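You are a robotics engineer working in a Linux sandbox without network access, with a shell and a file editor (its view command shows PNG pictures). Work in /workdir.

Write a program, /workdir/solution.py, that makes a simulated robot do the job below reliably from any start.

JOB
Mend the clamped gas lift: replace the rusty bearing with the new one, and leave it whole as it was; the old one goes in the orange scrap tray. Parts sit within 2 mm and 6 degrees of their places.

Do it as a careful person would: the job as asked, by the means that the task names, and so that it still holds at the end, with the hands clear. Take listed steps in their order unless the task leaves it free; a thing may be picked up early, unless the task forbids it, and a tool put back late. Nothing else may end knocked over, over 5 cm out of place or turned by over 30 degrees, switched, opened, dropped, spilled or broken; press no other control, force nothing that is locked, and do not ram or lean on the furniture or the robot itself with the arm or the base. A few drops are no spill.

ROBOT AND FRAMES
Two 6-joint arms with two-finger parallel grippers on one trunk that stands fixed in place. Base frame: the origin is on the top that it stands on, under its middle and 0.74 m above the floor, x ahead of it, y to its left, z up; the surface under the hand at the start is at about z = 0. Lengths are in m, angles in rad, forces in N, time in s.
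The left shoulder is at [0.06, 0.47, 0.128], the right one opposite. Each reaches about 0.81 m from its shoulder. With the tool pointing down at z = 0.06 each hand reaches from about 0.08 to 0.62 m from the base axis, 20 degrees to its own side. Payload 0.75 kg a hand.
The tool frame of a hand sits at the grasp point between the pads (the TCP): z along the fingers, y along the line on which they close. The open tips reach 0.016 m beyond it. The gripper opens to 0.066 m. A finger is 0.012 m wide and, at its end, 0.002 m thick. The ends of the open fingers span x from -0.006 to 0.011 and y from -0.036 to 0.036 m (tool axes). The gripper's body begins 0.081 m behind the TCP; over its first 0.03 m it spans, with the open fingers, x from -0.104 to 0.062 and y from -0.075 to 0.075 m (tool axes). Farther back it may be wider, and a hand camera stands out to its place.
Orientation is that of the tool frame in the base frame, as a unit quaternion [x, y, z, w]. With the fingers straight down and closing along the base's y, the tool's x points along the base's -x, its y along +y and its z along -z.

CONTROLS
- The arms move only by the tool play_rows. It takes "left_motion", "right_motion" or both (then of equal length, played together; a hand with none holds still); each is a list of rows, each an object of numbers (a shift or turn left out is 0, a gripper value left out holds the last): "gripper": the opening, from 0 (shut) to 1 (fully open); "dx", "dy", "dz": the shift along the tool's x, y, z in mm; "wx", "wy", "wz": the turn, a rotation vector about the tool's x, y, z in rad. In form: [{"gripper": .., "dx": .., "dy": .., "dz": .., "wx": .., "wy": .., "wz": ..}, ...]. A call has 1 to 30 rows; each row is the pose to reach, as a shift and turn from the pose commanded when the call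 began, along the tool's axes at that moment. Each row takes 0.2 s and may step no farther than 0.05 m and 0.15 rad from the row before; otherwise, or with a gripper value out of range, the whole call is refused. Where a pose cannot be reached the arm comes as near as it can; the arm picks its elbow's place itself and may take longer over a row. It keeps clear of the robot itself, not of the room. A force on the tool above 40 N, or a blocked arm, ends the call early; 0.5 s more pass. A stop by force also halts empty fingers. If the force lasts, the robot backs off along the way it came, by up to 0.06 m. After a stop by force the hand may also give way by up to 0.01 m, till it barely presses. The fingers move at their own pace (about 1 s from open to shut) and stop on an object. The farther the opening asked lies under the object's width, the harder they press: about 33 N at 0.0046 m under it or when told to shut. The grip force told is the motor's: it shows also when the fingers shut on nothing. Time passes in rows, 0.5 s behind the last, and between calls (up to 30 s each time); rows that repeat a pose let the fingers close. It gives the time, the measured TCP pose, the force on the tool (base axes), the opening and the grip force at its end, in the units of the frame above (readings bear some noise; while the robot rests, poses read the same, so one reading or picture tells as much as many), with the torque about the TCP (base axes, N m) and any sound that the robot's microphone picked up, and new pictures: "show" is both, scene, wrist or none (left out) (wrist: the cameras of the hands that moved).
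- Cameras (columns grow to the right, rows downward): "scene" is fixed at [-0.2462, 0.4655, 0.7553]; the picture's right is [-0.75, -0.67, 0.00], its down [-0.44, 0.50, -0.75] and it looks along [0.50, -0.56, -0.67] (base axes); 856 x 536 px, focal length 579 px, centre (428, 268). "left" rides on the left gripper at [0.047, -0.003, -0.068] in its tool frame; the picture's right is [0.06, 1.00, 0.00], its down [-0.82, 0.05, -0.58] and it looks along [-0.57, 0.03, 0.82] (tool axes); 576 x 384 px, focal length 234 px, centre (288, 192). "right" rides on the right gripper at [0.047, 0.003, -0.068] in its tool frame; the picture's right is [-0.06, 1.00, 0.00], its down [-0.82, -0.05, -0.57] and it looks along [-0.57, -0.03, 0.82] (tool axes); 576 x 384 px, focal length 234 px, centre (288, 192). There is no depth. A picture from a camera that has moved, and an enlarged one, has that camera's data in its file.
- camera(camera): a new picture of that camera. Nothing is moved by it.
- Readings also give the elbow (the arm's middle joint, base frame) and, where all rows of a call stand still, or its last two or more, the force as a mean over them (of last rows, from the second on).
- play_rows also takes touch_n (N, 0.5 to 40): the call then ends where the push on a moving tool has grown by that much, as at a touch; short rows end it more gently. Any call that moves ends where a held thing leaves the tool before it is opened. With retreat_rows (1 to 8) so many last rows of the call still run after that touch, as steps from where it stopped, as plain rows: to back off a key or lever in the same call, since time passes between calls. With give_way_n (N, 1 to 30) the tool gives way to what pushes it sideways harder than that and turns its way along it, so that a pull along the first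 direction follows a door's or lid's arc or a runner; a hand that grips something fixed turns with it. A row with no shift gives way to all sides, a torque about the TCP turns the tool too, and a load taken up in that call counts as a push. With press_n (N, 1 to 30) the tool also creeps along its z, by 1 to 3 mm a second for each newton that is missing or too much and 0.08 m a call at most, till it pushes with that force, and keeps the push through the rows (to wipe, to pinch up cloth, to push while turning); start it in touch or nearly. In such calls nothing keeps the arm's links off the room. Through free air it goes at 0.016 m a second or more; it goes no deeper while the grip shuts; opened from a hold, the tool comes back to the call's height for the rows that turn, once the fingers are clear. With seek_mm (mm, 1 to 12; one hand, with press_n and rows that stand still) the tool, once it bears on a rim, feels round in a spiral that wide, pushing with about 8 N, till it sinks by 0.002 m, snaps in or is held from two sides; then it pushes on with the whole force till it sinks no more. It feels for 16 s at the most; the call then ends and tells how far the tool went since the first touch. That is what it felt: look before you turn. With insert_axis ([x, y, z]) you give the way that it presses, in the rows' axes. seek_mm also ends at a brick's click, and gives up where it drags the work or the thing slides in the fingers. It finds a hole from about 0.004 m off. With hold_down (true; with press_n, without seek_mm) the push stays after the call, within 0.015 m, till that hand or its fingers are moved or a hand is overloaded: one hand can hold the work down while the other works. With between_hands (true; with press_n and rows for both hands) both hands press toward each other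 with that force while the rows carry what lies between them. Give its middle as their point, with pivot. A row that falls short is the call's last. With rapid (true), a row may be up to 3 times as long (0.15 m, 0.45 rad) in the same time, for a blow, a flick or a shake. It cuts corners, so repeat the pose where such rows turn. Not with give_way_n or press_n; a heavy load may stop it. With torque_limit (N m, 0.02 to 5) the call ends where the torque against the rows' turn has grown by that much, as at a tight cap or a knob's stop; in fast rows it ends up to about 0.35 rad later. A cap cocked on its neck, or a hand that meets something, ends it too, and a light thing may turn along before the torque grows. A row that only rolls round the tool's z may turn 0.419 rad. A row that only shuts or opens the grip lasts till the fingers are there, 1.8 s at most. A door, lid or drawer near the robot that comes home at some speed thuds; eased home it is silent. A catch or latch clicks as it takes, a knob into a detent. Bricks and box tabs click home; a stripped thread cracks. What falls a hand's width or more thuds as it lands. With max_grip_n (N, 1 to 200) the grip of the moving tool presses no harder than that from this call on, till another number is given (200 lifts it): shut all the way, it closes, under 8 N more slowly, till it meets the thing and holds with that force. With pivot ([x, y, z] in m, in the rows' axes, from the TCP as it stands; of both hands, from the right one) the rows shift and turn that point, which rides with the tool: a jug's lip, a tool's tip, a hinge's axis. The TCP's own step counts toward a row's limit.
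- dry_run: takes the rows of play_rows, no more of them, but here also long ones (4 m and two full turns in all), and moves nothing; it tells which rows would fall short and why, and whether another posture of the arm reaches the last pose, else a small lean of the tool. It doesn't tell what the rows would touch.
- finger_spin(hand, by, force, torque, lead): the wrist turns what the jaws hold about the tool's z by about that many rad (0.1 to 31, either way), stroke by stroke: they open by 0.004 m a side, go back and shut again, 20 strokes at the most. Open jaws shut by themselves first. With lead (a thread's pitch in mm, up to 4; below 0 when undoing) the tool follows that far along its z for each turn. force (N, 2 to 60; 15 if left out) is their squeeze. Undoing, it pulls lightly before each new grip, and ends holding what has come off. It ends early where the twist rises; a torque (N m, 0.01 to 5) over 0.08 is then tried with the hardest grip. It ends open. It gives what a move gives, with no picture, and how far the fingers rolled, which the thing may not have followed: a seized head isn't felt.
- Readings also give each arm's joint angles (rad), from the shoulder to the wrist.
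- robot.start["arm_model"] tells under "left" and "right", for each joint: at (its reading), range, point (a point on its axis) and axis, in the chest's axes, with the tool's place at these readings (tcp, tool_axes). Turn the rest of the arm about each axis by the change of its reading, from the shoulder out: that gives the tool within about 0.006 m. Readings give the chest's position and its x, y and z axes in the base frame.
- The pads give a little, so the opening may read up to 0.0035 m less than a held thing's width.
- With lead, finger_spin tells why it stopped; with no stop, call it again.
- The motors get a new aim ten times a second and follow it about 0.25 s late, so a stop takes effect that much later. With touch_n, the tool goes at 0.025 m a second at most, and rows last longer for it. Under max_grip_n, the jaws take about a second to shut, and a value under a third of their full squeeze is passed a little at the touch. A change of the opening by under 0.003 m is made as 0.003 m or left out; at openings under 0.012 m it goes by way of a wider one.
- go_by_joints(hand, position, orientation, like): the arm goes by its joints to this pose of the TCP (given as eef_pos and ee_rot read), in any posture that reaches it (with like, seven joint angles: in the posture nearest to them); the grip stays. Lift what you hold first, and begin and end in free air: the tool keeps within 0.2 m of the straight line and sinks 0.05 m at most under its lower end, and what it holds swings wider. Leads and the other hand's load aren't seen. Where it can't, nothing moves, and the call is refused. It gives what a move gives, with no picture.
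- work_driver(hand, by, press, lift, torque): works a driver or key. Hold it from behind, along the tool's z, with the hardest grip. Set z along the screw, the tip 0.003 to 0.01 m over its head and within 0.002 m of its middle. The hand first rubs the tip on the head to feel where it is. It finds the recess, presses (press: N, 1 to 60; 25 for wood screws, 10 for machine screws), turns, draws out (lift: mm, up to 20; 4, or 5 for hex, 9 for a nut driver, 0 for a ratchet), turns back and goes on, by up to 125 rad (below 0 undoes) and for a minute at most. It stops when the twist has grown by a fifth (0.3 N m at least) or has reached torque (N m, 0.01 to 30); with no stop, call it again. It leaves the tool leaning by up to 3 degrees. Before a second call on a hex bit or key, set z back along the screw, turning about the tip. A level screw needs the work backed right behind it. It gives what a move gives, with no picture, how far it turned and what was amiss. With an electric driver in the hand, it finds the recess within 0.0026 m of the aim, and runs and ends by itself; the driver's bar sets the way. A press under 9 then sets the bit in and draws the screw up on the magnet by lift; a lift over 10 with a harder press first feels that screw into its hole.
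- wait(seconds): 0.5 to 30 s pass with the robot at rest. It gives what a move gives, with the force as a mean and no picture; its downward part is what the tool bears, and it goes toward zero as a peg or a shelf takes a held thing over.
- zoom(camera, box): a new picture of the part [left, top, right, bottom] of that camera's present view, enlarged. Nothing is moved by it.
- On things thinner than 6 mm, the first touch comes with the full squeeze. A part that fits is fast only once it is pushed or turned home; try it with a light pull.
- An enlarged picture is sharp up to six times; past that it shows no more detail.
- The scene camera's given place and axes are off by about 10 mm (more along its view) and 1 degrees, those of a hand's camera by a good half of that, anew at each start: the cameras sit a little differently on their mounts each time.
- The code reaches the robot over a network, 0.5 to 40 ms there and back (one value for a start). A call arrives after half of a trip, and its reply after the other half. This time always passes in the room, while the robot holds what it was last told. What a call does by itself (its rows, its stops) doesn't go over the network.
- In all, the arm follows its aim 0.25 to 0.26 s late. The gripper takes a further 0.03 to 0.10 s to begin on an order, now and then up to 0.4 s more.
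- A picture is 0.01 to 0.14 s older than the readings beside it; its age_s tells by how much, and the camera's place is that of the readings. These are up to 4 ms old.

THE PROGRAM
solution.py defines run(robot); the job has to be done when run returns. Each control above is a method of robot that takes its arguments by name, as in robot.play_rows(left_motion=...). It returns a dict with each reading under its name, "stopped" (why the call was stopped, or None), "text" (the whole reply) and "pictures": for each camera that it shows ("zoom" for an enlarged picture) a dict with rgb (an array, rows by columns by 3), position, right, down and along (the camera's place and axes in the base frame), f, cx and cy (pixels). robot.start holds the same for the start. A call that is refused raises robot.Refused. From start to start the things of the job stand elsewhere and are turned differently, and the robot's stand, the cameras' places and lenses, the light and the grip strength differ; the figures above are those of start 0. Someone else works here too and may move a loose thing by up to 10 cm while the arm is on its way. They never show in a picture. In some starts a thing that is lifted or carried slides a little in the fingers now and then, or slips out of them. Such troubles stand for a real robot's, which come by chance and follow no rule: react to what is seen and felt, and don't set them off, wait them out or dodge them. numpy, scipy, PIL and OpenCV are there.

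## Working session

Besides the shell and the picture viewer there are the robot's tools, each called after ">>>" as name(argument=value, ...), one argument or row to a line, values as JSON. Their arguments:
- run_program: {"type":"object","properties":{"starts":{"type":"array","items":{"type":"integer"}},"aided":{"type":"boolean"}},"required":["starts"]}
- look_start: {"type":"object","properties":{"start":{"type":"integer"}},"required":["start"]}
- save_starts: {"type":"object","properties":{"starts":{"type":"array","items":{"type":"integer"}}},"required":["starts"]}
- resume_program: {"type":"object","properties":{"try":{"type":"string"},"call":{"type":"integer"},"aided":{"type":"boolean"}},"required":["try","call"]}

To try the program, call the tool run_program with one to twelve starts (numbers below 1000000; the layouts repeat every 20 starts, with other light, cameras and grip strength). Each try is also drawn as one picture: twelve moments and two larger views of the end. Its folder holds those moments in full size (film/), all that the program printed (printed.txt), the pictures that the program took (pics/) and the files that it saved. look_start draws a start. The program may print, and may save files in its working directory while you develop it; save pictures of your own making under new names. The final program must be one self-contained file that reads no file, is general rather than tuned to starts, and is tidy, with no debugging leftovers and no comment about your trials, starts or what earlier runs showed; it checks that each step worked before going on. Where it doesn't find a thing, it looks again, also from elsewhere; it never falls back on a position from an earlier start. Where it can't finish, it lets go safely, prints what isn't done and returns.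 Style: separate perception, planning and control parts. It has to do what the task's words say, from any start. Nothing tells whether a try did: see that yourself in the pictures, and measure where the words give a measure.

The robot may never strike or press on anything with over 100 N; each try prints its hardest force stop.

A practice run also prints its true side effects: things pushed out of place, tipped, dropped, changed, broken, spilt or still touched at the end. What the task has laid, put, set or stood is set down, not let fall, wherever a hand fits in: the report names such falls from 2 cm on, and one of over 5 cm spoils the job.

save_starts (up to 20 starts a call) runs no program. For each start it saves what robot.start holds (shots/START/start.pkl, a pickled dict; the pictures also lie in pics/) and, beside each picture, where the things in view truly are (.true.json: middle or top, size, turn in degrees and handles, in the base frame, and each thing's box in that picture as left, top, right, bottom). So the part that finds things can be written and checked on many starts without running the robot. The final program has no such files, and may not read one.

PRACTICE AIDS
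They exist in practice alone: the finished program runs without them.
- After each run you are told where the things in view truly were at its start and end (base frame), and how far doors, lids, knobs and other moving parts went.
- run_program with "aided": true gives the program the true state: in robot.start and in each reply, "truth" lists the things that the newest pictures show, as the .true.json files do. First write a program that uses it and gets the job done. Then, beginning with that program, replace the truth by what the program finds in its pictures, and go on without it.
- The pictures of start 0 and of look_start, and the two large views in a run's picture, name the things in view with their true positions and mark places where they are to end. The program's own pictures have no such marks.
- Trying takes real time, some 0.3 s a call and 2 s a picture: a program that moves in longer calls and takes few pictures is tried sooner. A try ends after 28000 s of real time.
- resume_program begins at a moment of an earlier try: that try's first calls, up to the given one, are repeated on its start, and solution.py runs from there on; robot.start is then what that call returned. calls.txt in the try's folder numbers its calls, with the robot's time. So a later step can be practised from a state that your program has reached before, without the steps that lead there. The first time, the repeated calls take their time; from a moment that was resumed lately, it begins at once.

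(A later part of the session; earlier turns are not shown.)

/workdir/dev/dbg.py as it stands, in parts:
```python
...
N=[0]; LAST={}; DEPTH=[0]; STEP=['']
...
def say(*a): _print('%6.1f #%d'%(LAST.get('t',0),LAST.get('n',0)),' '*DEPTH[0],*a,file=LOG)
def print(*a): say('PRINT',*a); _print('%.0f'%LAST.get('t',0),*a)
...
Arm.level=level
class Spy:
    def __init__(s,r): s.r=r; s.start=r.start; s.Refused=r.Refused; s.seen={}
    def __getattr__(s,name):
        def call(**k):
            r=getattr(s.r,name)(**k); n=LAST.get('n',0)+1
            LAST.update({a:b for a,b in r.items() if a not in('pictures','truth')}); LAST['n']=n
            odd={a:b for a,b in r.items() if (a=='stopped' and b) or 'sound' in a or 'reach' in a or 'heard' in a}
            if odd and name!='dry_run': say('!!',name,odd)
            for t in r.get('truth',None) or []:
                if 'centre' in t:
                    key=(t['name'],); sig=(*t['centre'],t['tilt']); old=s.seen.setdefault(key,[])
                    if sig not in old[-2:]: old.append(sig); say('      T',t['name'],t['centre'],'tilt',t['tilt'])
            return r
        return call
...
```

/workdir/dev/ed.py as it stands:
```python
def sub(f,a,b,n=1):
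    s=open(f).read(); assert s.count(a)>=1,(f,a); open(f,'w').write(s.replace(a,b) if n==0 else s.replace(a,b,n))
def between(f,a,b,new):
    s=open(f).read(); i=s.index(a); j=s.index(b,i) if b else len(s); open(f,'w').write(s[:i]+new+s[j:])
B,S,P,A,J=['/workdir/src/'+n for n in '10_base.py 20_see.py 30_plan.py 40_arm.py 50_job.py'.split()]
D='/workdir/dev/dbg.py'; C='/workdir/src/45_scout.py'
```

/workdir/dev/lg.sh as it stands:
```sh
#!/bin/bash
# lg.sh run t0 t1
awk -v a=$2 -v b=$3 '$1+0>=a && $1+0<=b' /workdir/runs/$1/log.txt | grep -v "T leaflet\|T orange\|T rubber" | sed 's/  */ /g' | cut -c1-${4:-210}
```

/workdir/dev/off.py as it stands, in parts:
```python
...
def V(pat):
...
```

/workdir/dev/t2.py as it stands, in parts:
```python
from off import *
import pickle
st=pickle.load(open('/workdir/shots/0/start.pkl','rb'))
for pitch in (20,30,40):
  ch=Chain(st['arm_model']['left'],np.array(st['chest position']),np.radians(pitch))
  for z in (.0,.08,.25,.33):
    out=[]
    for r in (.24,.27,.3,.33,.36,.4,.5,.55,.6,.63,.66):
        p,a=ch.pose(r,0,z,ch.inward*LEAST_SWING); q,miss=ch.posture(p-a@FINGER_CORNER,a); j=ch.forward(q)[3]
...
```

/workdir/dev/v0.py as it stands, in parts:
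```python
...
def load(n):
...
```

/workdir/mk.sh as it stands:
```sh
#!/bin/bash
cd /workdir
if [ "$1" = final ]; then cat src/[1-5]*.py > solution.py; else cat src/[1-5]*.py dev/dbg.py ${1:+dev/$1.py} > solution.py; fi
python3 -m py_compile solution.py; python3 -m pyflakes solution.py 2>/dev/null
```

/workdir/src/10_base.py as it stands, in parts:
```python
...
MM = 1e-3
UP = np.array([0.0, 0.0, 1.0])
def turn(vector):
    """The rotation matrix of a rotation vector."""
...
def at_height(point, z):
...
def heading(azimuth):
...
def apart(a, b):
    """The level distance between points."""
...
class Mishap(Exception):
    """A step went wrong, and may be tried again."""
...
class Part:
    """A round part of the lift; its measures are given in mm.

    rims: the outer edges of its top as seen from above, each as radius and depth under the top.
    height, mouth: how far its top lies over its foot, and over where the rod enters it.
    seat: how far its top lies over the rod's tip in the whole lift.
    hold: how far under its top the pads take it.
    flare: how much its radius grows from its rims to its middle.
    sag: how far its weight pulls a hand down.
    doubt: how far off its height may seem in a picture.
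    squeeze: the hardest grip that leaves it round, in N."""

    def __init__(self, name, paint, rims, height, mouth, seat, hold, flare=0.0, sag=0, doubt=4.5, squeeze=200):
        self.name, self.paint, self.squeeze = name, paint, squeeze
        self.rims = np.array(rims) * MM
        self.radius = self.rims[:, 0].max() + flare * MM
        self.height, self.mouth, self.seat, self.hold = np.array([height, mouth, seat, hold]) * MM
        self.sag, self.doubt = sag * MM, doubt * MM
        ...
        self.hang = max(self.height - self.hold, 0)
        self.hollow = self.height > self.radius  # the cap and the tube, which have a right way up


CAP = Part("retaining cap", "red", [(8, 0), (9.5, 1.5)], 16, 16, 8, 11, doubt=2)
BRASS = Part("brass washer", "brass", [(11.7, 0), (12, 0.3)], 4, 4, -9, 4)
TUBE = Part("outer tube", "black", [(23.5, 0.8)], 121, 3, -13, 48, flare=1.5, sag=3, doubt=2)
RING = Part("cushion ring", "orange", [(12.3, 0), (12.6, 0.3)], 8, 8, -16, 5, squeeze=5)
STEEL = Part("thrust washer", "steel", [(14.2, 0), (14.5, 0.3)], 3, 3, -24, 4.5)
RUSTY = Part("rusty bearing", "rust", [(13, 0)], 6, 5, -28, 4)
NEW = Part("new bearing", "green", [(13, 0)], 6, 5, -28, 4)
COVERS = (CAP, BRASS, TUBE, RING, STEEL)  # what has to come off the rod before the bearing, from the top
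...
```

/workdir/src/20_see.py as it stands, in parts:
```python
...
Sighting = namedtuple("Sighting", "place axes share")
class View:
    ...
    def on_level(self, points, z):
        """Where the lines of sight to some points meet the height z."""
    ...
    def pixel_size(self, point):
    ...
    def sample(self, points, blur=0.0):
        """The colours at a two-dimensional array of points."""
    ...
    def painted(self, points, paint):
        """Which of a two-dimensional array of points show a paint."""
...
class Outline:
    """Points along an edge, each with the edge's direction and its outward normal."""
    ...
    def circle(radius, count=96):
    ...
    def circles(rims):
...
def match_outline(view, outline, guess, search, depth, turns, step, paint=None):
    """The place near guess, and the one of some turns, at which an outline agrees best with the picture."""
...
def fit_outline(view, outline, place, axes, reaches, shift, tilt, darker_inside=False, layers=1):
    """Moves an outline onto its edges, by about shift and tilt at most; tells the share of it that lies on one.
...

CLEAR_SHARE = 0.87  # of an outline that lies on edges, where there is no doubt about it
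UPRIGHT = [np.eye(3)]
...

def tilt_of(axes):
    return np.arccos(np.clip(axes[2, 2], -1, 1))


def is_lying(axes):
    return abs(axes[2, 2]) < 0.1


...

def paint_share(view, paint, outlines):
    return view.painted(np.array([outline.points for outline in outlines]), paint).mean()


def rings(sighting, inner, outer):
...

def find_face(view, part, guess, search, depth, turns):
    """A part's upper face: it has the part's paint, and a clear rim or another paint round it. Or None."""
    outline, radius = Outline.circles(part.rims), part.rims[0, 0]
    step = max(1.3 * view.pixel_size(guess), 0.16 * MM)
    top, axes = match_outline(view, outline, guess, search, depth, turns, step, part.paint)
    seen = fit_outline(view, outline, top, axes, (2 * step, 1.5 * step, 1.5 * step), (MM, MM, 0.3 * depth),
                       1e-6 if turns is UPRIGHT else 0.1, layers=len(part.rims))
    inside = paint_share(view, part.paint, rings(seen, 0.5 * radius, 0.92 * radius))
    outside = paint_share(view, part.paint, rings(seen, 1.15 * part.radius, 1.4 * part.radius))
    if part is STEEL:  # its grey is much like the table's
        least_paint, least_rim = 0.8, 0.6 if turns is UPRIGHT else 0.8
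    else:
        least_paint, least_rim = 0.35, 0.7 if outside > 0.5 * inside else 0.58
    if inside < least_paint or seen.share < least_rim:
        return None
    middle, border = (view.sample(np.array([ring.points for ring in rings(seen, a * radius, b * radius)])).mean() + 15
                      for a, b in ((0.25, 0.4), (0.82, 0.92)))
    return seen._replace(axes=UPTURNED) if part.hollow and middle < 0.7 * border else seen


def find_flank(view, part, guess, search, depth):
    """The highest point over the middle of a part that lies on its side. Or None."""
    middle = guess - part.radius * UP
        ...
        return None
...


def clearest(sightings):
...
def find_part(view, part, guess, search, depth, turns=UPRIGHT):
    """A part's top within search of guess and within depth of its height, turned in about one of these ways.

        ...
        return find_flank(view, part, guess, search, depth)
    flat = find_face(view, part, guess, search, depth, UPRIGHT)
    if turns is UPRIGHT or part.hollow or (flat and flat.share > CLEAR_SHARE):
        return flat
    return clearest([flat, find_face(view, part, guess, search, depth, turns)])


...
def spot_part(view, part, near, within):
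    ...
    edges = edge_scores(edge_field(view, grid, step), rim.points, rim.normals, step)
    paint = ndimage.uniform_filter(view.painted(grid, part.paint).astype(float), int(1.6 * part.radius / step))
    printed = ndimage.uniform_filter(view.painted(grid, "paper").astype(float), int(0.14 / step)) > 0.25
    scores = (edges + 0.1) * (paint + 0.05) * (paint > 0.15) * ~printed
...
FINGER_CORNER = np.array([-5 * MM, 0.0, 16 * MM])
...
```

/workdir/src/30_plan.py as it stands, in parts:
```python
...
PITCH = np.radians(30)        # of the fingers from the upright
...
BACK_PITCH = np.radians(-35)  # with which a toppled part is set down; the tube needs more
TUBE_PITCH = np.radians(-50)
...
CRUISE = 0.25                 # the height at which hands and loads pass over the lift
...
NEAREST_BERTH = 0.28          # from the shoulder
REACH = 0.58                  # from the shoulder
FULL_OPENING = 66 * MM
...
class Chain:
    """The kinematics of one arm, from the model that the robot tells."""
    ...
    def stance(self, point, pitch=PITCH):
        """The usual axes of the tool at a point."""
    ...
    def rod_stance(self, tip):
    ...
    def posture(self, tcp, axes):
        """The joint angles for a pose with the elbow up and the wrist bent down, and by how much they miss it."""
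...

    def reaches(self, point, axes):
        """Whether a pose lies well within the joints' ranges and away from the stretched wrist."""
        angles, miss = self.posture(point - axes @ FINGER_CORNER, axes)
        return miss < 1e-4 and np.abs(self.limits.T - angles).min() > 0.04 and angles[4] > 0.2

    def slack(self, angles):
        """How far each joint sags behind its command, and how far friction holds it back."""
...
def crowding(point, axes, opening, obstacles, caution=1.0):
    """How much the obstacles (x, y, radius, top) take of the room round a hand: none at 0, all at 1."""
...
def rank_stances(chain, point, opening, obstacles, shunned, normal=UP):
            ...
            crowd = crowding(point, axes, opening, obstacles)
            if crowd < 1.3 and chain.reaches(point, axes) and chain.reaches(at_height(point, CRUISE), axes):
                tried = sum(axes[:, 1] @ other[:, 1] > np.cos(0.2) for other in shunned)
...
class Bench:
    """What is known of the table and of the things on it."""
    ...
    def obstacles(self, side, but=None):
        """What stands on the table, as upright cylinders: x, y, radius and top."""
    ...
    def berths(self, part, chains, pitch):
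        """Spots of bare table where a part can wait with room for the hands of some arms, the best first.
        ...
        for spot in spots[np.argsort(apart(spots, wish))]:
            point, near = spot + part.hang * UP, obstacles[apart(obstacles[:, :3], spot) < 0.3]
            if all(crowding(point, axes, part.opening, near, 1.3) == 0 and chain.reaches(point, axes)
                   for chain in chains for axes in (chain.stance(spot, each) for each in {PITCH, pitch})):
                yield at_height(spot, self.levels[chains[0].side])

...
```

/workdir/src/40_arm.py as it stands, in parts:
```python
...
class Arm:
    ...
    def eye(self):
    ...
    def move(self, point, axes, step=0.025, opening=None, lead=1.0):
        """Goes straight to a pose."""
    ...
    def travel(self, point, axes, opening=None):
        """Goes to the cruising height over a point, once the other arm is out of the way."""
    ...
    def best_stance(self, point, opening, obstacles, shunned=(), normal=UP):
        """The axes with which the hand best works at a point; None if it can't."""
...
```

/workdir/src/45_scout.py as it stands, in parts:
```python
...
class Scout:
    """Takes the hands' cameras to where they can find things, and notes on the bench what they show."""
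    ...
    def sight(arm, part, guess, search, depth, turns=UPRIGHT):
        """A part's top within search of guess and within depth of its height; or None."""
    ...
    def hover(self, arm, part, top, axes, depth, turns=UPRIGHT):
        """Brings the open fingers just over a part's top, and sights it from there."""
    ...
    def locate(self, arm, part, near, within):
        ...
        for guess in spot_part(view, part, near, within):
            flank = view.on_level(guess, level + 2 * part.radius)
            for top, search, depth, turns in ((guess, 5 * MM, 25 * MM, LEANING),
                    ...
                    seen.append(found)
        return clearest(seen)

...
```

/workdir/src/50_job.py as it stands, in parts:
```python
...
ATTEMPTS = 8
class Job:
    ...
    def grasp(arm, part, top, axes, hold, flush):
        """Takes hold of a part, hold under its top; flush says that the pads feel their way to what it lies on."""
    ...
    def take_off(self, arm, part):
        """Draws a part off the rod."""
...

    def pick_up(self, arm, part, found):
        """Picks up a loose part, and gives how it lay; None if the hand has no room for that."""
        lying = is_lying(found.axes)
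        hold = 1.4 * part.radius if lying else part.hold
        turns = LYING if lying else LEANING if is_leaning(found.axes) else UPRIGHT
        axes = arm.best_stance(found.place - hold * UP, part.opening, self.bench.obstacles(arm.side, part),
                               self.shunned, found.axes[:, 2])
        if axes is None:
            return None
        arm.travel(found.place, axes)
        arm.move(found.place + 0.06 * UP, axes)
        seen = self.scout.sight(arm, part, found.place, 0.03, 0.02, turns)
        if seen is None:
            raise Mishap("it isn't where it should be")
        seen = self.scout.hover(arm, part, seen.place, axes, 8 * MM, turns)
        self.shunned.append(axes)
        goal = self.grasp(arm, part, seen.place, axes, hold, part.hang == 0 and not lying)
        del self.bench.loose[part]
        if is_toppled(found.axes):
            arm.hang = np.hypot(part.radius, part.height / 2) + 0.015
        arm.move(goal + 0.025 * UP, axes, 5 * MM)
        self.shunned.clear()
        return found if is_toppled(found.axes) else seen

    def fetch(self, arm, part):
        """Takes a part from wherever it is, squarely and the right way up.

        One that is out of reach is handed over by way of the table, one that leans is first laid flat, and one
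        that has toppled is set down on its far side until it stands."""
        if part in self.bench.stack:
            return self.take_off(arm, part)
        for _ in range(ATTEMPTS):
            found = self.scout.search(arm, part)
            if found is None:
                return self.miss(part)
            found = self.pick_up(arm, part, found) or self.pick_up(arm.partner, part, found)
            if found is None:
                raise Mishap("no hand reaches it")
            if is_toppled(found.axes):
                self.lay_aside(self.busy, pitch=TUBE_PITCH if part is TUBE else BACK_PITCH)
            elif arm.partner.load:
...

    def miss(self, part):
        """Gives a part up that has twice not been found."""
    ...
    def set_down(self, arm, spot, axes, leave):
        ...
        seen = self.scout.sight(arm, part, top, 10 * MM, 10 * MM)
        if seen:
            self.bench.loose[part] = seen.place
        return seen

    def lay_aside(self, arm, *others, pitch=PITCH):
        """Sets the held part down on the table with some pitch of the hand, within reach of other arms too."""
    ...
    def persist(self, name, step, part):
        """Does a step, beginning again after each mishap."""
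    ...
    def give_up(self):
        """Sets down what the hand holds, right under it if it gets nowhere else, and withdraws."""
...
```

```bash
cd /workdir && grep "search  *->" runs/02[5-8]*/log.txt | grep -v None | grep "sh 0.[678]" | grep -v 028_start5 | sed 's/  */ /g' | cut -c1-120 | head -20
python3 - <<'E'
import sys; sys.path.insert(0,'/workdir/dev')
from ed import *
sub(B,'''    squeeze: the hardest grip that leaves it round, in N."""

    def __init__(self, name, paint, rims, height, mouth, seat, hold, flare=0.0, sag=0, doubt=4.5, squeeze=200):
        self.name, self.paint, self.squeeze = name, paint, squeeze
''','''    squeeze: the hardest grip that leaves it round, in N.
    underside: the paint round its open end, if it has a right way up."""

    def __init__(self, name, paint, rims, height, mouth, seat, hold, flare=0.0, sag=0, doubt=4.5, squeeze=200,
                 underside=None):
        self.name, self.paint, self.squeeze, self.underside = name, paint, squeeze, underside
''')
sub(B,'''        self.hollow = self.height > self.radius  # the cap and the tube, which have a right way up
''','')
sub(B,'16, 16, 8, 11, doubt=2)','16, 16, 8, 11, doubt=2, underside="red")')
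sub(B,'sag=3, doubt=2)','sag=3, doubt=2, underside="paper")')
between(S,'CLEAR_SHARE =','def tilt_of','''CLEAR_SHARE, FAIR_SHARE = 0.87, 0.75  # of an outline that lies on edges: beyond doubt, and enough to reach for it

UPRIGHT, UPTURNED = [np.eye(3)], [turn([np.pi, 0, 0])]
LEANING = [turn(np.radians(tilt) * heading(azimuth)) for tilt in (22, 31, 40, 50, 60)
           for azimuth in np.radians(range(0, 360, 20))]
LYING = [turn(np.pi / 2 * heading(azimuth)) for azimuth in np.radians(range(0, 180, 3))]


''')
between(S,'def is_lying','def paint_share','''def turns_like(axes):
    """Which of the four ways of being turned some axes belong to."""
    tilt = np.degrees(tilt_of(axes))
    return UPRIGHT if tilt < 12 else LEANING if tilt < 85 else LYING if tilt < 95 else UPTURNED


''')
between(S,'def find_face','def find_flank','''def find_face(view, part, guess, search, depth, turns):
    """A part's upper face: it has the part's paint, and a clear rim or another paint round it. Or None."""
    rims, paint = ([(part.radius, 0)], part.underside) if turns is UPTURNED else (part.rims, part.paint)
    outline, radius = Outline.circles(rims), rims[0][0]
    step = max(1.3 * view.pixel_size(guess), 0.16 * MM)
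    top, axes = match_outline(view, outline, guess, search, depth, turns, step, paint)
    seen = fit_outline(view, outline, top, axes, (2 * step, 1.5 * step, 1.5 * step), (MM, MM, 0.3 * depth),
                       0.1 if turns is LEANING else 1e-6, layers=len(rims))
    inside = paint_share(view, paint, rings(seen, 0.5 * radius, 0.92 * radius))
    outside = paint_share(view, paint, rings(seen, 1.15 * part.radius, 1.4 * part.radius))
    if part is STEEL:  # its grey is much like the table's
        least_paint, least_rim = 0.8, 0.6 if turns is UPRIGHT else 0.8
    else:
        least_paint, least_rim = 0.35, 0.7 if outside > 0.5 * inside else 0.58
    middle, border = (view.sample(np.array([ring.points for ring in rings(seen, a * radius, b * radius)])).mean() + 15
                      for a, b in ((0.25, 0.4), (0.82, 0.92)))
    wrong_end = part.underside and (middle < 0.7 * border) != (turns is UPTURNED)
    return None if inside < least_paint or seen.share < least_rim or wrong_end else seen


''')
sub(S,'''    flat = find_face(view, part, guess, search, depth, UPRIGHT)
    if turns is UPRIGHT or part.hollow or (flat and flat.share > CLEAR_SHARE):
        return flat
    return clearest([flat, find_face(view, part, guess, search, depth, turns)])
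''','''    flat = find_face(view, part, guess, search, depth, UPRIGHT) if turns is LEANING else None
    if flat and flat.share > CLEAR_SHARE:
        return flat
    return clearest([flat, find_face(view, part, guess, search, depth, turns)])
''')
between(C,'            flank = view.on_level','        return clearest(seen)','''            poses = [(guess, 5 * MM, 25 * MM, turns) for turns in ([UPRIGHT, UPTURNED] if part.underside else [LEANING])]
            poses.append((view.on_level(guess, level + 2 * part.radius), 0.6 * part.height + 4 * MM, 15 * MM, LYING))
            for top, search, depth, turns in poses:
                found = self.sight(arm, part, top, search, depth, turns)
                if found and found.place[2] > top[2] - 0.015:
                    if found.share > CLEAR_SHARE:
                        return found
                    seen.append(found)
''')
sub(C,'''                if seen:
                    self.bench.loose[part] = seen.place
                    return seen''','''                if seen and seen.share > FAIR_SHARE:
                    self.bench.loose[part] = seen.place
                    return seen''')
between(J,'    def pick_up','    def miss','''    def pick_up(self, arm, part, found):
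        """Picks up a loose part, and gives how it was turned; None if the hand has no room for that."""
        turns = turns_like(found.axes)
        hold = 1.4 * part.radius if turns is LYING else part.hold
        axes = arm.best_stance(found.place - hold * UP, part.opening, self.bench.obstacles(arm.side, part),
                               self.shunned, found.axes[:, 2])
        if axes is None:
            return None
        arm.travel(found.place, axes)
        arm.move(found.place + 0.06 * UP, axes)
        seen = self.scout.sight(arm, part, found.place, 0.03, 0.02, turns)
        if seen is None:
            raise Mishap("it isn't where it should be")
        seen = self.scout.hover(arm, part, seen.place, axes, 8 * MM, turns)
        self.shunned.append(axes)
        goal = self.grasp(arm, part, seen.place, axes, hold, part.hang == 0 and turns is not LYING)
        del self.bench.loose[part]
        if turns is LYING or turns is UPTURNED:
            arm.hang = np.hypot(part.radius, part.height / 2) + 0.015
        arm.move(goal + 0.025 * UP, axes, 5 * MM)
        self.shunned.clear()
        return turns_like(seen.axes)

    def fetch(self, arm, part):
        """Takes a part from wherever it is, squarely and the right way up.

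        One that is out of reach is handed over by way of the table, one that leans is first laid flat, and one
        that has toppled is set down on its far side until it stands."""
        if part in self.bench.stack:
            return self.take_off(arm, part)
        for _ in range(ATTEMPTS):
            found = self.scout.search(arm, part)
            if found is None:
                return self.miss(part)
            turns = self.pick_up(arm, part, found) or self.pick_up(arm.partner, part, found)
            if turns is None:
                raise Mishap("no hand reaches it")
            if turns is LYING or turns is UPTURNED:
                self.lay_aside(self.busy, pitch=TUBE_PITCH if part is TUBE else BACK_PITCH)
            elif arm.partner.load:
                self.lay_aside(arm.partner, arm)
            elif turns is LEANING:
                self.lay_aside(arm)
            else:
                return None
        raise Mishap("it doesn't come to stand")

''')
sub(D,'''class Spy:''','''import pickle
_survey=Scout.survey
def survey(s,l,r):
    _survey(s,l,r); b=s.bench
    pickle.dump(dict(tips=b.tips,levels=b.levels,board=tuple(b.board),table=b.table,leaflet=b.leaflet,model=s.robot.start['arm_model'],chest=s.robot.start['chest position']),open('bench.pkl','wb'))
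Scout.survey=survey
class Spy:''')
E
grep -n "is_lying\|is_leaning\|is_toppled\|hollow" src/*.py; ./mk.sh e15
```

```text
runs/025_start0/log.txt: 662.9 #394 search -> <[ 477.4 -521.2 17.5] tilt 9.1 sh 0.80>
runs/025_start1/log.txt: 573.1 #353 search -> <[ 451.6 -508.5 6.9] tilt 17.0 sh 0.69>
runs/025_start1/log.txt: 641.1 #386 search -> <[ 450.7 -508.3 6.9] tilt 14.2 sh 0.85>
runs/025_start10/log.txt: 324.9 #217 search -> <[ 444.4 -476.3 2.1] tilt 40.3 sh 0.69>
runs/025_start10/log.txt: 771.5 #484 search -> <[ 492.1 -504.5 14.6] tilt 7.2 sh 0.72>
runs/025_start6/log.txt: 550.5 #352 search -> <[ 401.9 -500.2 3.7] tilt 16.5 sh 0.60>
runs/026_start23/log.txt: 416.7 #282 search -> <[ 282.2 -202.3 25.2] tilt 19.5 sh 0.86>
runs/026_start45/log.txt: 445.7 #301 search -> <[ 472.8 -415.7 12.2] tilt 5.6 sh 0.80>
runs/026_start45/log.txt: 534.0 #351 search -> <[ 432.1 -515.8 5.1] tilt 17.3 sh 0.64>
runs/026_start47/log.txt: 280.2 #208 search -> <[ 264.3 -136.3 0.2] tilt 58.7 sh 0.69>
runs/026_start48/log.txt: 435.7 #288 search -> <[ 482.4 -520.7 19.8] tilt 15.6 sh 0.65>
runs/027_start37/log.txt: 901.7 #588 search -> <[ 443.5 -519.7 17.4] tilt 0.0 sh 0.89>
runs/027_start37/log.txt:1092.5 #722 search -> <[ 440.2 -521.4 18. ] tilt 0.0 sh 0.88>
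runs/027_start38/log.txt: 710.6 #457 search -> <[ 488.2 -525.9 18.1] tilt 0.0 sh 0.88>
runs/027_start38/log.txt:1199.0 #765 search -> <[ 506.3 -505.3 17. ] tilt 0.0 sh 0.89>
runs/027_start54/log.txt: 514.4 #354 search -> <[ 474.6 -417.8 22.4] tilt 0.0 sh 0.88>
```

```bash
cd /workdir && cat > dev/t_loc.py <<'E'
exec(open('/workdir/dev/off.py').read())
import re
parts={p.name:p for p in COVERS+(RUSTY,NEW)}
rows=[]
for f in sorted(glob.glob('/workdir/runs/02[5-6]_start*/log.txt')):
    L=open(f).read().split('\n'); run=f.split('/')[3]; pic=None; first=False
    for i,l in enumerate(L):
        p=re.search(r'pic (\d+)',l)
        if p: pic=int(p[1])
        if 'LOCATE' in l: first=True
        m=re.search(r'find_part ([a-z ]+) \[(.*?)\] 0.005 0.025',l)
        if not m or not first: continue
        first=False; part=parts[m[1]]; g=np.array(m[2].split(),float)*MM
        s=find_part(V(f'{run}/{pic:03d}'),part,g,5*MM,25*MM,UPRIGHT if part.underside else LEANING)
        rows.append((round(s.share,2) if s else 0,run,pic,part.name,s and round(np.degrees(tilt_of(s.axes))),s and round((s.place[2]-g[2])*1e3)))
rows.sort(key=lambda r:r[0])
for r in rows[:14]: print(*r)
print(len(rows),[r for r in rows if r[4] and r[4]>12])
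E
cd dev && python3 t_loc.py
```

```text
0 025_start10 51 thrust washer None None
0 025_start10 55 thrust washer None None
0 025_start10 68 thrust washer None None
0 026_start47 47 thrust washer None None
0.64 026_start36 44 cushion ring 31 15
0.68 026_start33 75 new bearing 25 7
0.73 026_start36 47 cushion ring 60 10
0.82 025_start10 81 thrust washer 29 4
0.85 026_start23 71 new bearing 22 19
0.88 025_start11 62 thrust washer 0 17
0.88 025_start11 67 thrust washer 0 17
0.88 025_start15 62 thrust washer 0 16
0.88 026_start23 83 thrust washer 0 19
0.88 026_start23 133 thrust washer 0 18
185 [(0.64, '026_start36', 44, 'cushion ring', 31, 15), (0.68, '026_start33', 75, 'new bearing', 25, 7), (0.73, '026_start36', 47, 'cushion ring', 60, 10), (0.82, '025_start10', 81, 'thrust washer', 29, 4), (0.85, '026_start23', 71, 'new bearing', 22, 19), (0.98, '025_start0', 66, 'thrust washer', 20, 26), (0.98, '025_start0', 76, 'thrust washer', 20, 26), (0.98, '026_start23', 197, 'thrust washer', 20, 25), (0.98, '026_start38', 59, 'thrust washer', 19, 24), (0.99, '025_start0', 61, 'thrust washer', 19, 26), (0.99, '026_start23', 118, 'thrust washer', 19, 25), (0.99, '026_start23', 157, 'thrust washer', 19, 25), (1.0, '025_start10', 84, 'thrust washer', 26, 6)]
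```

```bash
cd /workdir && python3 mont.py m.png 6 260 runs/026_start36/{044,047}*.png runs/026_start33/075*.png runs/025_start10/{051,081}*.png runs/026_start47/047*.png
```

```text
(no output)
```

View /workdir/m.png

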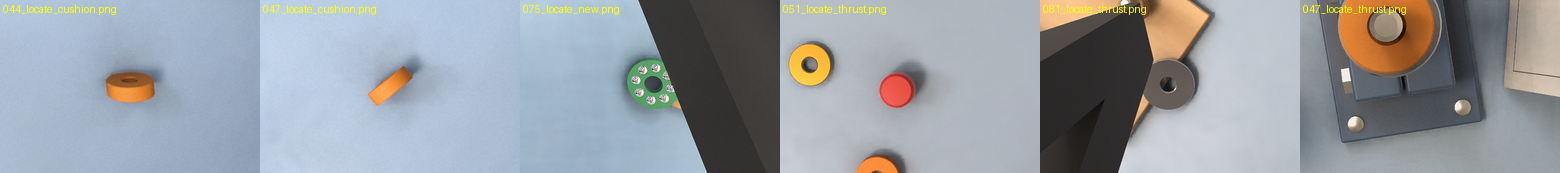

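>>> run_program(
  starts=[7,8,9,12],
  aided=true,
)

```text
start 7: the program ran to its end; ended at 650 s after 426 calls; force stops 0; side effects: none; picture: runs/030_start7/film.png
truly, at the start (base frame, m): new bearing middle [0.229, -0.306, 0.01], turned -103.0 degrees; outer tube middle [0.25, -0.1, 0.133], turned -90.0 degrees; brass washer middle [0.25, -0.1, 0.196], turned -90.0 degrees; retaining cap middle [0.25, -0.1, 0.207], turned -90.0 degrees; orange scrap tray top [0.203, 0.033, 0.004], turned -97.0 degrees
truly, at the end (base frame, m): rubber bumper middle [0.25, -0.1, 0.135], turned -90.0 degrees; new bearing middle [0.229, -0.306, 0.01], turned -103.0 degrees; thrust washer middle [0.25, -0.1, 0.181], turned -81.0 degrees; cushion ring middle [0.25, -0.1, 0.187], turned -80.0 degrees; outer tube middle [0.128, -0.142, 0.061], turned -80.0 degrees; brass washer middle [0.514, 0.437, 0.002], turned -1.0 degrees; retaining cap middle [0.445, -0.465, 0.008], turned -177.0 degrees; orange scrap tray top [0.203, 0.033, 0.004], turned -97.0 degrees; orange scrap tray middle [0.203, 0.033, 0.014], turned -97.0 degrees; leaflet middle [0.464, 0.015, 0.133], turned -113.0 degrees
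342 ok retaining cap 235
450 Trying to take off bras: it isn't where it should be
542 FAIL brass washer there is no free spot for the brass washer
650 ok outer tube 53
650 END cpu 27

start 8: the program ran to its end; ended at 949 s after 625 calls; force stops 0; side effects: none; picture: runs/030_start8/film.png
truly, at the start (base frame, m): new bearing middle [0.228, -0.312, 0.01], turned -87.0 degrees; outer tube middle [0.25, -0.1, 0.133], turned -90.0 degrees; brass washer middle [0.25, -0.1, 0.196], turned -90.0 degrees; retaining cap middle [0.25, -0.1, 0.207], turned -90.0 degrees; orange scrap tray top [0.279, 0.156, 0.004], turned -102.0 degrees; leaflet middle [0.5, -0.134, 0.133], turned -81.0 degrees
truly, at the end (base frame, m): rubber bumper middle [0.25, -0.1, 0.135], turned -90.0 degrees; thrust washer middle [0.25, -0.1, 0.171], turned -87.0 degrees; new bearing middle [0.228, -0.312, 0.01], turned -87.0 degrees; thrust washer middle [0.25, -0.1, 0.181], turned -87.0 degrees; cushion ring middle [0.25, -0.1, 0.187], turned -93.0 degrees; outer tube middle [0.135, -0.15, 0.061], turned -90.0 degrees; brass washer middle [0.426, -0.424, 0.002], turned -155.0 degrees; retaining cap middle [0.453, -0.466, 0.008], turned -143.0 degrees; rusty bearing middle [0.25, -0.1, 0.176], turned -87.0 degrees; orange scrap tray top [0.279, 0.156, 0.004], turned -102.0 degrees; leaflet middle [0.5, -0.134, 0.133], turned -81.0 degrees; orange scrap tray middle [0.279, 0.156, 0.014], turned -102.0 degrees
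356 ok retaining cap 237
573 ok brass washer 157
949 ok outer tube 295
949 END cpu 39

start 9: the program ran to its end; ended at 856 s after 566 calls; force stops 0; side effects: none; picture: runs/030_start9/film.png
truly, at the start (base frame, m): new bearing middle [0.207, -0.285, 0.01], turned -85.0 degrees; outer tube middle [0.25, -0.1, 0.133], turned -90.0 degrees; brass washer middle [0.25, -0.1, 0.196], turned -90.0 degrees; retaining cap middle [0.25, -0.1, 0.207], turned -90.0 degrees; orange scrap tray top [0.202, 0.073, 0.004], turned -118.0 degrees; leaflet middle [0.427, -0.147, 0.133], turned -88.0 degrees
truly, at the end (base frame, m): rubber bumper middle [0.25, -0.1, 0.135], turned -90.0 degrees; new bearing middle [0.207, -0.285, 0.01], turned -85.0 degrees; outer tube middle [0.13, -0.141, 0.061], turned -83.0 degrees; brass washer middle [0.394, 0.424, 0.002], turned -4.0 degrees; retaining cap middle [0.447, -0.469, 0.008], turned -118.0 degrees; orange scrap tray top [0.202, 0.073, 0.004], turned -118.0 degrees; orange scrap tray middle [0.202, 0.073, 0.014], turned -118.0 degrees; leaflet middle [0.427, -0.147, 0.133], turned -88.0 degrees
184 Trying to take off reta: it isn't where it should be
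354 ok retaining cap 243
498 FAIL brass washer there is no free spot for the brass washer
856 ok outer tube 277
856 END cpu 37

start 12: the program ran to its end; ended at 1391 s after 1176 calls; force stops 0; side effects: none; picture: runs/030_start12/film.png
truly, at the start (base frame, m): new bearing middle [0.256, -0.184, 0.01], turned -95.0 degrees; outer tube middle [0.3, 0.0, 0.133], turned -90.0 degrees; brass washer middle [0.3, 0.0, 0.196], turned -90.0 degrees; retaining cap middle [0.3, 0.0, 0.207], turned -90.0 degrees; orange scrap tray top [0.216, 0.164, 0.004], turned -57.0 degrees; leaflet middle [0.482, -0.006, 0.133], turned -81.0 degrees
truly, at the end (base frame, m): rubber bumper middle [0.3, 0.0, 0.135], turned -90.0 degrees; thrust washer middle [0.3, 0.0, 0.171], turned -89.0 degrees; new bearing middle [0.256, -0.184, 0.01], turned -95.0 degrees; thrust washer middle [0.3, 0.0, 0.181], turned -88.0 degrees; cushion ring middle [0.3, 0.0, 0.187], turned -88.0 degrees; outer tube middle [0.183, -0.056, 0.061], turned -76.0 degrees; rusty bearing middle [0.3, 0.0, 0.176], turned -89.0 degrees; orange scrap tray top [0.216, 0.164, 0.004], turned -57.0 degrees; orange scrap tray middle [0.216, 0.164, 0.014], turned -57.0 degrees; leaflet middle [0.482, -0.006, 0.133], turned -81.0 degrees
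348 ok retaining cap 236
549 ok brass washer 152
1018 Trying to take off oute: it isn't on the table
1390 ok outer tube 758
1390 END cpu 405
```

```bash
cd /workdir && dev/lg.sh 030_start12 625 1300 140 | grep "T outer\|SPOILED\|search ->\|PICK_UP\|SET_DOWN\|PRINT\|set_down\|locate ->\|!!" | awk '!/T outer/ || (c++%9==0)' | head -40
cat > dev/t_berth.py <<'E'
exec(open('/workdir/dev/off.py').read())
import pickle,json
for f in sorted(glob.glob('/workdir/runs/%s*/bench.pkl'%sys.argv[1])):
    d=pickle.load(open(f,'rb')); b=Bench(); b.tips,b.levels,b.table,b.leaflet=d['tips'],d['levels'],d['table'],d['leaflet']; b.board=Sighting(*d['board'])
    L,R=[Chain(s,d['model'][s],np.array(d['chest'])) for s in('left','right')]
    b.stack.pop(TUBE); b.loose[TUBE]=next(b.berths(TUBE,[R],PITCH))+TUBE.height*UP
    t=time.time()
    print(f.split('/')[3],b.tips['right'][:2],[(np.array(list(islice(b.berths(p,c,PITCH),200)))[:1,:2] if next(b.berths(p,c,PITCH),None) is not None else None,len(list(islice(b.berths(p,c,PITCH),30)))) for p,c in((BRASS,[L,R]),(RUSTY,[R,L]))],round(time.time()-t))
E
cd dev; python3 t_berth.py 030
```

```text
 628.3 #408 T outer tube [0.369, -0.49, 0.025] tilt 90
 632.7 #411 SPOILED
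 635.0 #416 locate -> <[ 365.1 -493. 39.9] tilt 90.0 sh 0.93>
 635.0 #416 search -> <[ 365.1 -493. 39.9] tilt 90.0 sh 0.93>
 635.0 #416 PICK_UP right outer tube <[ 365.1 -493. 39.9] tilt 90.0 sh 0.93>
 667.3 #435 SET_DOWN right [ 380. -490. 1.6] az16 az16
 676.7 #440 T outer tube [0.394, -0.487, 0.091] tilt 168
 691.2 #449 T outer tube [0.394, -0.487, 0.064] tilt 169
 750.1 #534 locate -> <[ 399.1 -498.9 119.5] tilt 180.0 sh 0.97>
 849.9 #655 locate -> <[ 32.7 -88.8 34.7] tilt 90.0 sh 0.62>
 864.3 #675 locate -> <[-142.2 167. 58.3] tilt 90.0 sh 0.62>
 878.5 #695 locate -> <[ 439.8 -107.8 45.5] tilt 90.0 sh 0.62>
 922.4 #755 locate -> <[ 76.9 392.6 36.7] tilt 90.0 sh 0.62>
 937.0 #775 locate -> <[-92.9 214.7 34.4] tilt 90.0 sh 0.61>
 951.3 #795 locate -> <[163.7 91.8 43.8] tilt 90.0 sh 0.61>
1018.2 #875 PRINT Trying to take off oute: it isn't on the table
1088.0 #941 locate -> <[ 185.3 -124.7 52.1] tilt 90.0 sh 0.64>
1173.0 #1040 locate -> <[ 399.1 -499. 119.5] tilt 180.0 sh 0.97>
1186.9 #1044 locate -> <[ 401.2 -491.9 119.4] tilt 180.0 sh 1.00>
1186.9 #1044 search -> <[ 401.2 -491.9 119.4] tilt 180.0 sh 1.00>
1186.9 #1044 PICK_UP right outer tube <[ 401.2 -491.9 119.4] tilt 180.0 sh 1.00>
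1219.5 #1067 SET_DOWN right [ 380. -490. 1.6] az16 az16
1223.3 #1068 T outer tube [0.376, -0.492, 0.097] tilt 101
1237.0 #1077 T outer tube [0.373, -0.493, 0.066] tilt 101
1250.9 #1086 T outer tube [0.372, -0.494, 0.035] tilt 101
1272.1 #1102 locate -> <[ 367.3 -491.7 40.5] tilt 90.0 sh 0.95>
1272.1 #1102 search -> <[ 367.3 -491.7 40.5] tilt 90.0 sh 0.95>
1272.1 #1102 PICK_UP right outer tube <[ 367.3 -491.7 40.5] tilt 90.0 sh 0.95>
030_start12 [ 0.3 -0. ] [(None, 0), (None, 0)] 1
030_start7 [ 0.25 -0.1 ] [(None, 0), (None, 0)] 0
030_start8 [ 0.25 -0.1 ] [(array([[0.15, 0.1 ]]), 2), (array([[0.15, 0.1 ]]), 2)] 2
030_start9 [ 0.25 -0.1 ] [(None, 0), (None, 0)] 1
```

```bash
cd /workdir/dev && cat > t_berth2.py <<'E'
exec(open('/workdir/dev/off.py').read())
import pickle,json
tiles=[]
for f in sorted(glob.glob('/workdir/runs/%s*/bench.pkl'%sys.argv[1])):
    d=pickle.load(open(f,'rb')); b=Bench(); b.tips,b.levels,b.table,b.leaflet=d['tips'],d['levels'],d['table'],d['leaflet']; b.board=Sighting(*d['board'])
    L,R=[Chain(s,d['model'][s],np.array(d['chest'])) for s in('left','right')]
    b.stack.pop(TUBE); b.loose[TUBE]=next(b.berths(TUBE,[R],PITCH))+TUBE.height*UP
    grid,bare=b.table; im=np.dstack([bare*120+40]*3).astype('u1'); ob=b.obstacles('right')
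    room = ndimage.distance_transform_edt(np.pad(bare, 1))[1:-1, 1:-1] * .005
    for i in range(0,grid.shape[0],3):
        for j in range(0,grid.shape[1],3):
            p=grid[i,j]
            if abs(p[1])>.25 or not -.1<p[0]<.55 or room[i,j]<.03: continue
            near=ob[apart(ob[:,:3],p)<.3]; c=[]
            for ch in (L,R):
                ax=ch.stance(p); c.append(ch.reaches(p,ax) and ch.reaches(at_height(p,CRUISE),ax) and (crowding(p,ax,.035,near,1.3)==0)*.5+.5)
            im[i-1:i+2,j-1:j+2]=[255*c[0],255*c[1],0]
    for o in ob:
        j,i=((o[:2]-grid[0,0,:2])/.005).round().astype(int); cv2.circle(im,(int(j),int(i)),max(1,int(o[2]/.005)),(0,0,255),1)
    tiles.append(cv2.resize(im[70:210,50:210].transpose(1,0,2)[::-1,::-1],None,fx=2.6,fy=2.6,interpolation=0))
Image.fromarray(np.hstack(tiles)).save('/workdir/m.png')
E
python3 t_berth2.py 030
```

```text
(no output)
```

View /workdir/m.png

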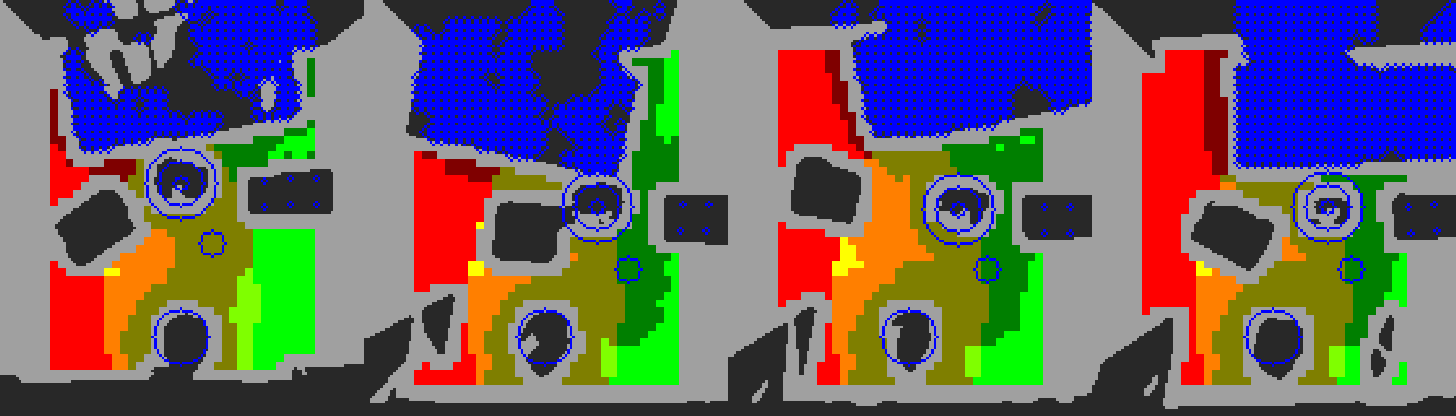

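```bash
cd /workdir && python3 - <<'E'
import sys; sys.path.insert(0,'/workdir/dev')
from ed import *
sub(P,'REACH = 0.58                  # from the shoulder','REACH = 0.65                  # from the shoulder')
sub(P,'''    def reaches(self, point, axes):
        """Whether a pose lies well within the joints' ranges and away from the stretched wrist."""
        angles, miss = self.posture(point - axes @ FINGER_CORNER, axes)
        return miss < 1e-4 and np.abs(self.limits.T - angles).min() > 0.04 and angles[4] > 0.2
''','''    def reaches(self, point, axes):
        """Whether a pose, and the cruising height over it, leave some room in all joints and keep the wrist bent."""
        postures = (self.posture(each - axes @ FINGER_CORNER, axes) for each in (point, at_height(point, CRUISE)))
        return all(miss < 1e-4 and np.abs(self.limits.T - angles).min() > 0.04 and angles[4] > 0.2
                   for angles, miss in postures)
''')
sub(P,'if crowd < 1.3 and chain.reaches(point, axes) and chain.reaches(at_height(point, CRUISE), axes):','if crowd < 1.3 and chain.reaches(point, axes):')
sub(P,'''            if all(crowding(point, axes, part.opening, near, 1.3) == 0 and chain.reaches(point, axes)
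                   for chain in chains for axes in (chain.stance(spot, each) for each in {PITCH, pitch})):
''','''            if all(crowding(point, chain.stance(spot, each), part.opening, near, 1.3) == 0
                   and chain.reaches(point, chain.stance(spot)) for chain in chains for each in {PITCH, pitch}):
''')
sub(S,'''    paint = ndimage.uniform_filter(view.painted(grid, part.paint).astype(float), int(1.6 * part.radius / step))
''','''    painted = view.painted(grid, part.paint) | view.painted(grid, part.underside or part.paint)
    paint = ndimage.uniform_filter(painted.astype(float), int(1.6 * part.radius / step))
''')
E
cd dev; python3 t_berth.py 030; python3 - <<'E'
exec(open('/workdir/dev/off.py').read())
import pickle
d=pickle.load(open('/workdir/runs/030_start8/bench.pkl','rb')); R=Chain('right',d['model']['right'],np.array(d['chest']))
for pitch in (BACK_PITCH,TUBE_PITCH):
  for z in (0.01,.06,.1):
    out=[]
    for r in np.arange(.28,.56,.02):
        p=at_height(R.shoulder+[r,0,0],z); ax=R.stance(p,pitch); a,m=R.posture(p-ax@FINGER_CORNER,ax); out.append(int(m<1e-4 and np.abs(R.limits.T-a).min()>.04))
    print(round(pitch,2),z,out)
E
```

```text
030_start12 [ 0.3 -0. ] [(array([[0.14, 0.13]]), 4), (array([[0.14, 0.13]]), 4)] 4
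030_start7 [ 0.25 -0.1 ] [(array([[0.13, 0.12]]), 11), (array([[0.13, 0.12]]), 7)] 5
030_start8 [ 0.25 -0.1 ] [(array([[0.15, 0.1 ]]), 24), (array([[0.15, 0.1 ]]), 23)] 6
030_start9 [ 0.25 -0.1 ] [(array([[0.13, 0.12]]), 5), (array([[0.13, 0.12]]), 5)] 4
-0.61 0.01 [1, 1, 1, 1, 1, 1, 1, 1, 1, 1, 0, 0, 0, 0, 0]
-0.61 0.06 [1, 1, 1, 1, 1, 1, 1, 1, 1, 1, 0, 0, 0, 0, 0]
-0.61 0.1 [1, 1, 1, 1, 1, 1, 1, 1, 1, 0, 0, 0, 0, 0, 0]
-0.87 0.01 [1, 1, 1, 1, 1, 1, 1, 1, 0, 0, 0, 0, 0, 0, 0]
-0.87 0.06 [1, 1, 1, 1, 1, 1, 0, 0, 0, 0, 0, 0, 0, 0, 0]
-0.87 0.1 [1, 1, 1, 1, 1, 0, 0, 0, 0, 0, 0, 0, 0, 0, 0]
```

```bash
cd /workdir && python3 - <<'E'
import sys; sys.path.insert(0,'/workdir/dev')
from ed import *
between(P,'    def reaches(self','    def slack','''    def reaches(self, point, axes):
        """Whether a pose lies well within the joints' ranges and away from the stretched wrist."""
        angles, miss = self.posture(point - axes @ FINGER_CORNER, axes)
        return miss < 1e-4 and np.abs(self.limits.T - angles).min() > 0.04 and angles[4] > 0.2

''')
sub(P,'if crowd < 1.3 and chain.reaches(point, axes):','if crowd < 1.3 and chain.reaches(point, axes) and chain.reaches(at_height(point, CRUISE), axes):')
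between(P,'            point, near = spot + part.hang','                yield at_height','''            near = obstacles[apart(obstacles[:, :3], spot) < 0.3]
            poses = [(chain, at_height(spot, z), chain.stance(spot, each)) for chain in chains
                     for z, each in {(part.hang, PITCH), (part.hang, pitch), (CRUISE, PITCH)}]
            if all(crowding(point, axes, part.opening, near, 1.3) == 0 for _, point, axes in poses) and all(
                    chain.reaches(point, axes) for chain, point, axes in poses):
''')
E
cd dev; python3 t_berth.py 030; cd ..; cat > dev/e16.py <<'E'


def _run(robot):
    job=Job(robot); job.persist('survey',job.survey,None); R,L=job.right,job.left
    for part in COVERS: job.persist('x',job.remove,part)
    def attempt(name,step,part,spoil):
        try:
            spoil(part); say('SPOILED'); t=LAST['t']
            job.persist(name,step,part); print('ok',part.name,round(LAST['t']-t))
        except Mishap as m: print('SETUP',part.name,m)
        except Failure as f: job.give_up(); print('FAIL',part.name,f)
    attempt('scrap',job.scrap,RUSTY,lambda p:(job.take_off(R,p),job.lay_aside(R)))
    attempt('mount',job.mount,NEW,lambda p:(job.fetch(R,p),job.lay_aside(R,L),job.fetch(L,p),job.lay_aside(L)))
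    job.fetch(R,STEEL); R.travel(job.bench.tips['right'],R.chain.rod_stance(job.bench.tips['right'])); job.give_up()
E
./mk.sh e16
```

```text
030_start12 [ 0.3 -0. ] [(array([[0.14, 0.13]]), 4), (array([[0.14, 0.13]]), 4)] 3
030_start7 [ 0.25 -0.1 ] [(array([[0.13, 0.12]]), 11), (array([[0.13, 0.12]]), 7)] 5
030_start8 [ 0.25 -0.1 ] [(array([[0.15, 0.1 ]]), 24), (array([[0.15, 0.1 ]]), 23)] 5
030_start9 [ 0.25 -0.1 ] [(array([[0.13, 0.12]]), 5), (array([[0.13, 0.12]]), 5)] 3
```

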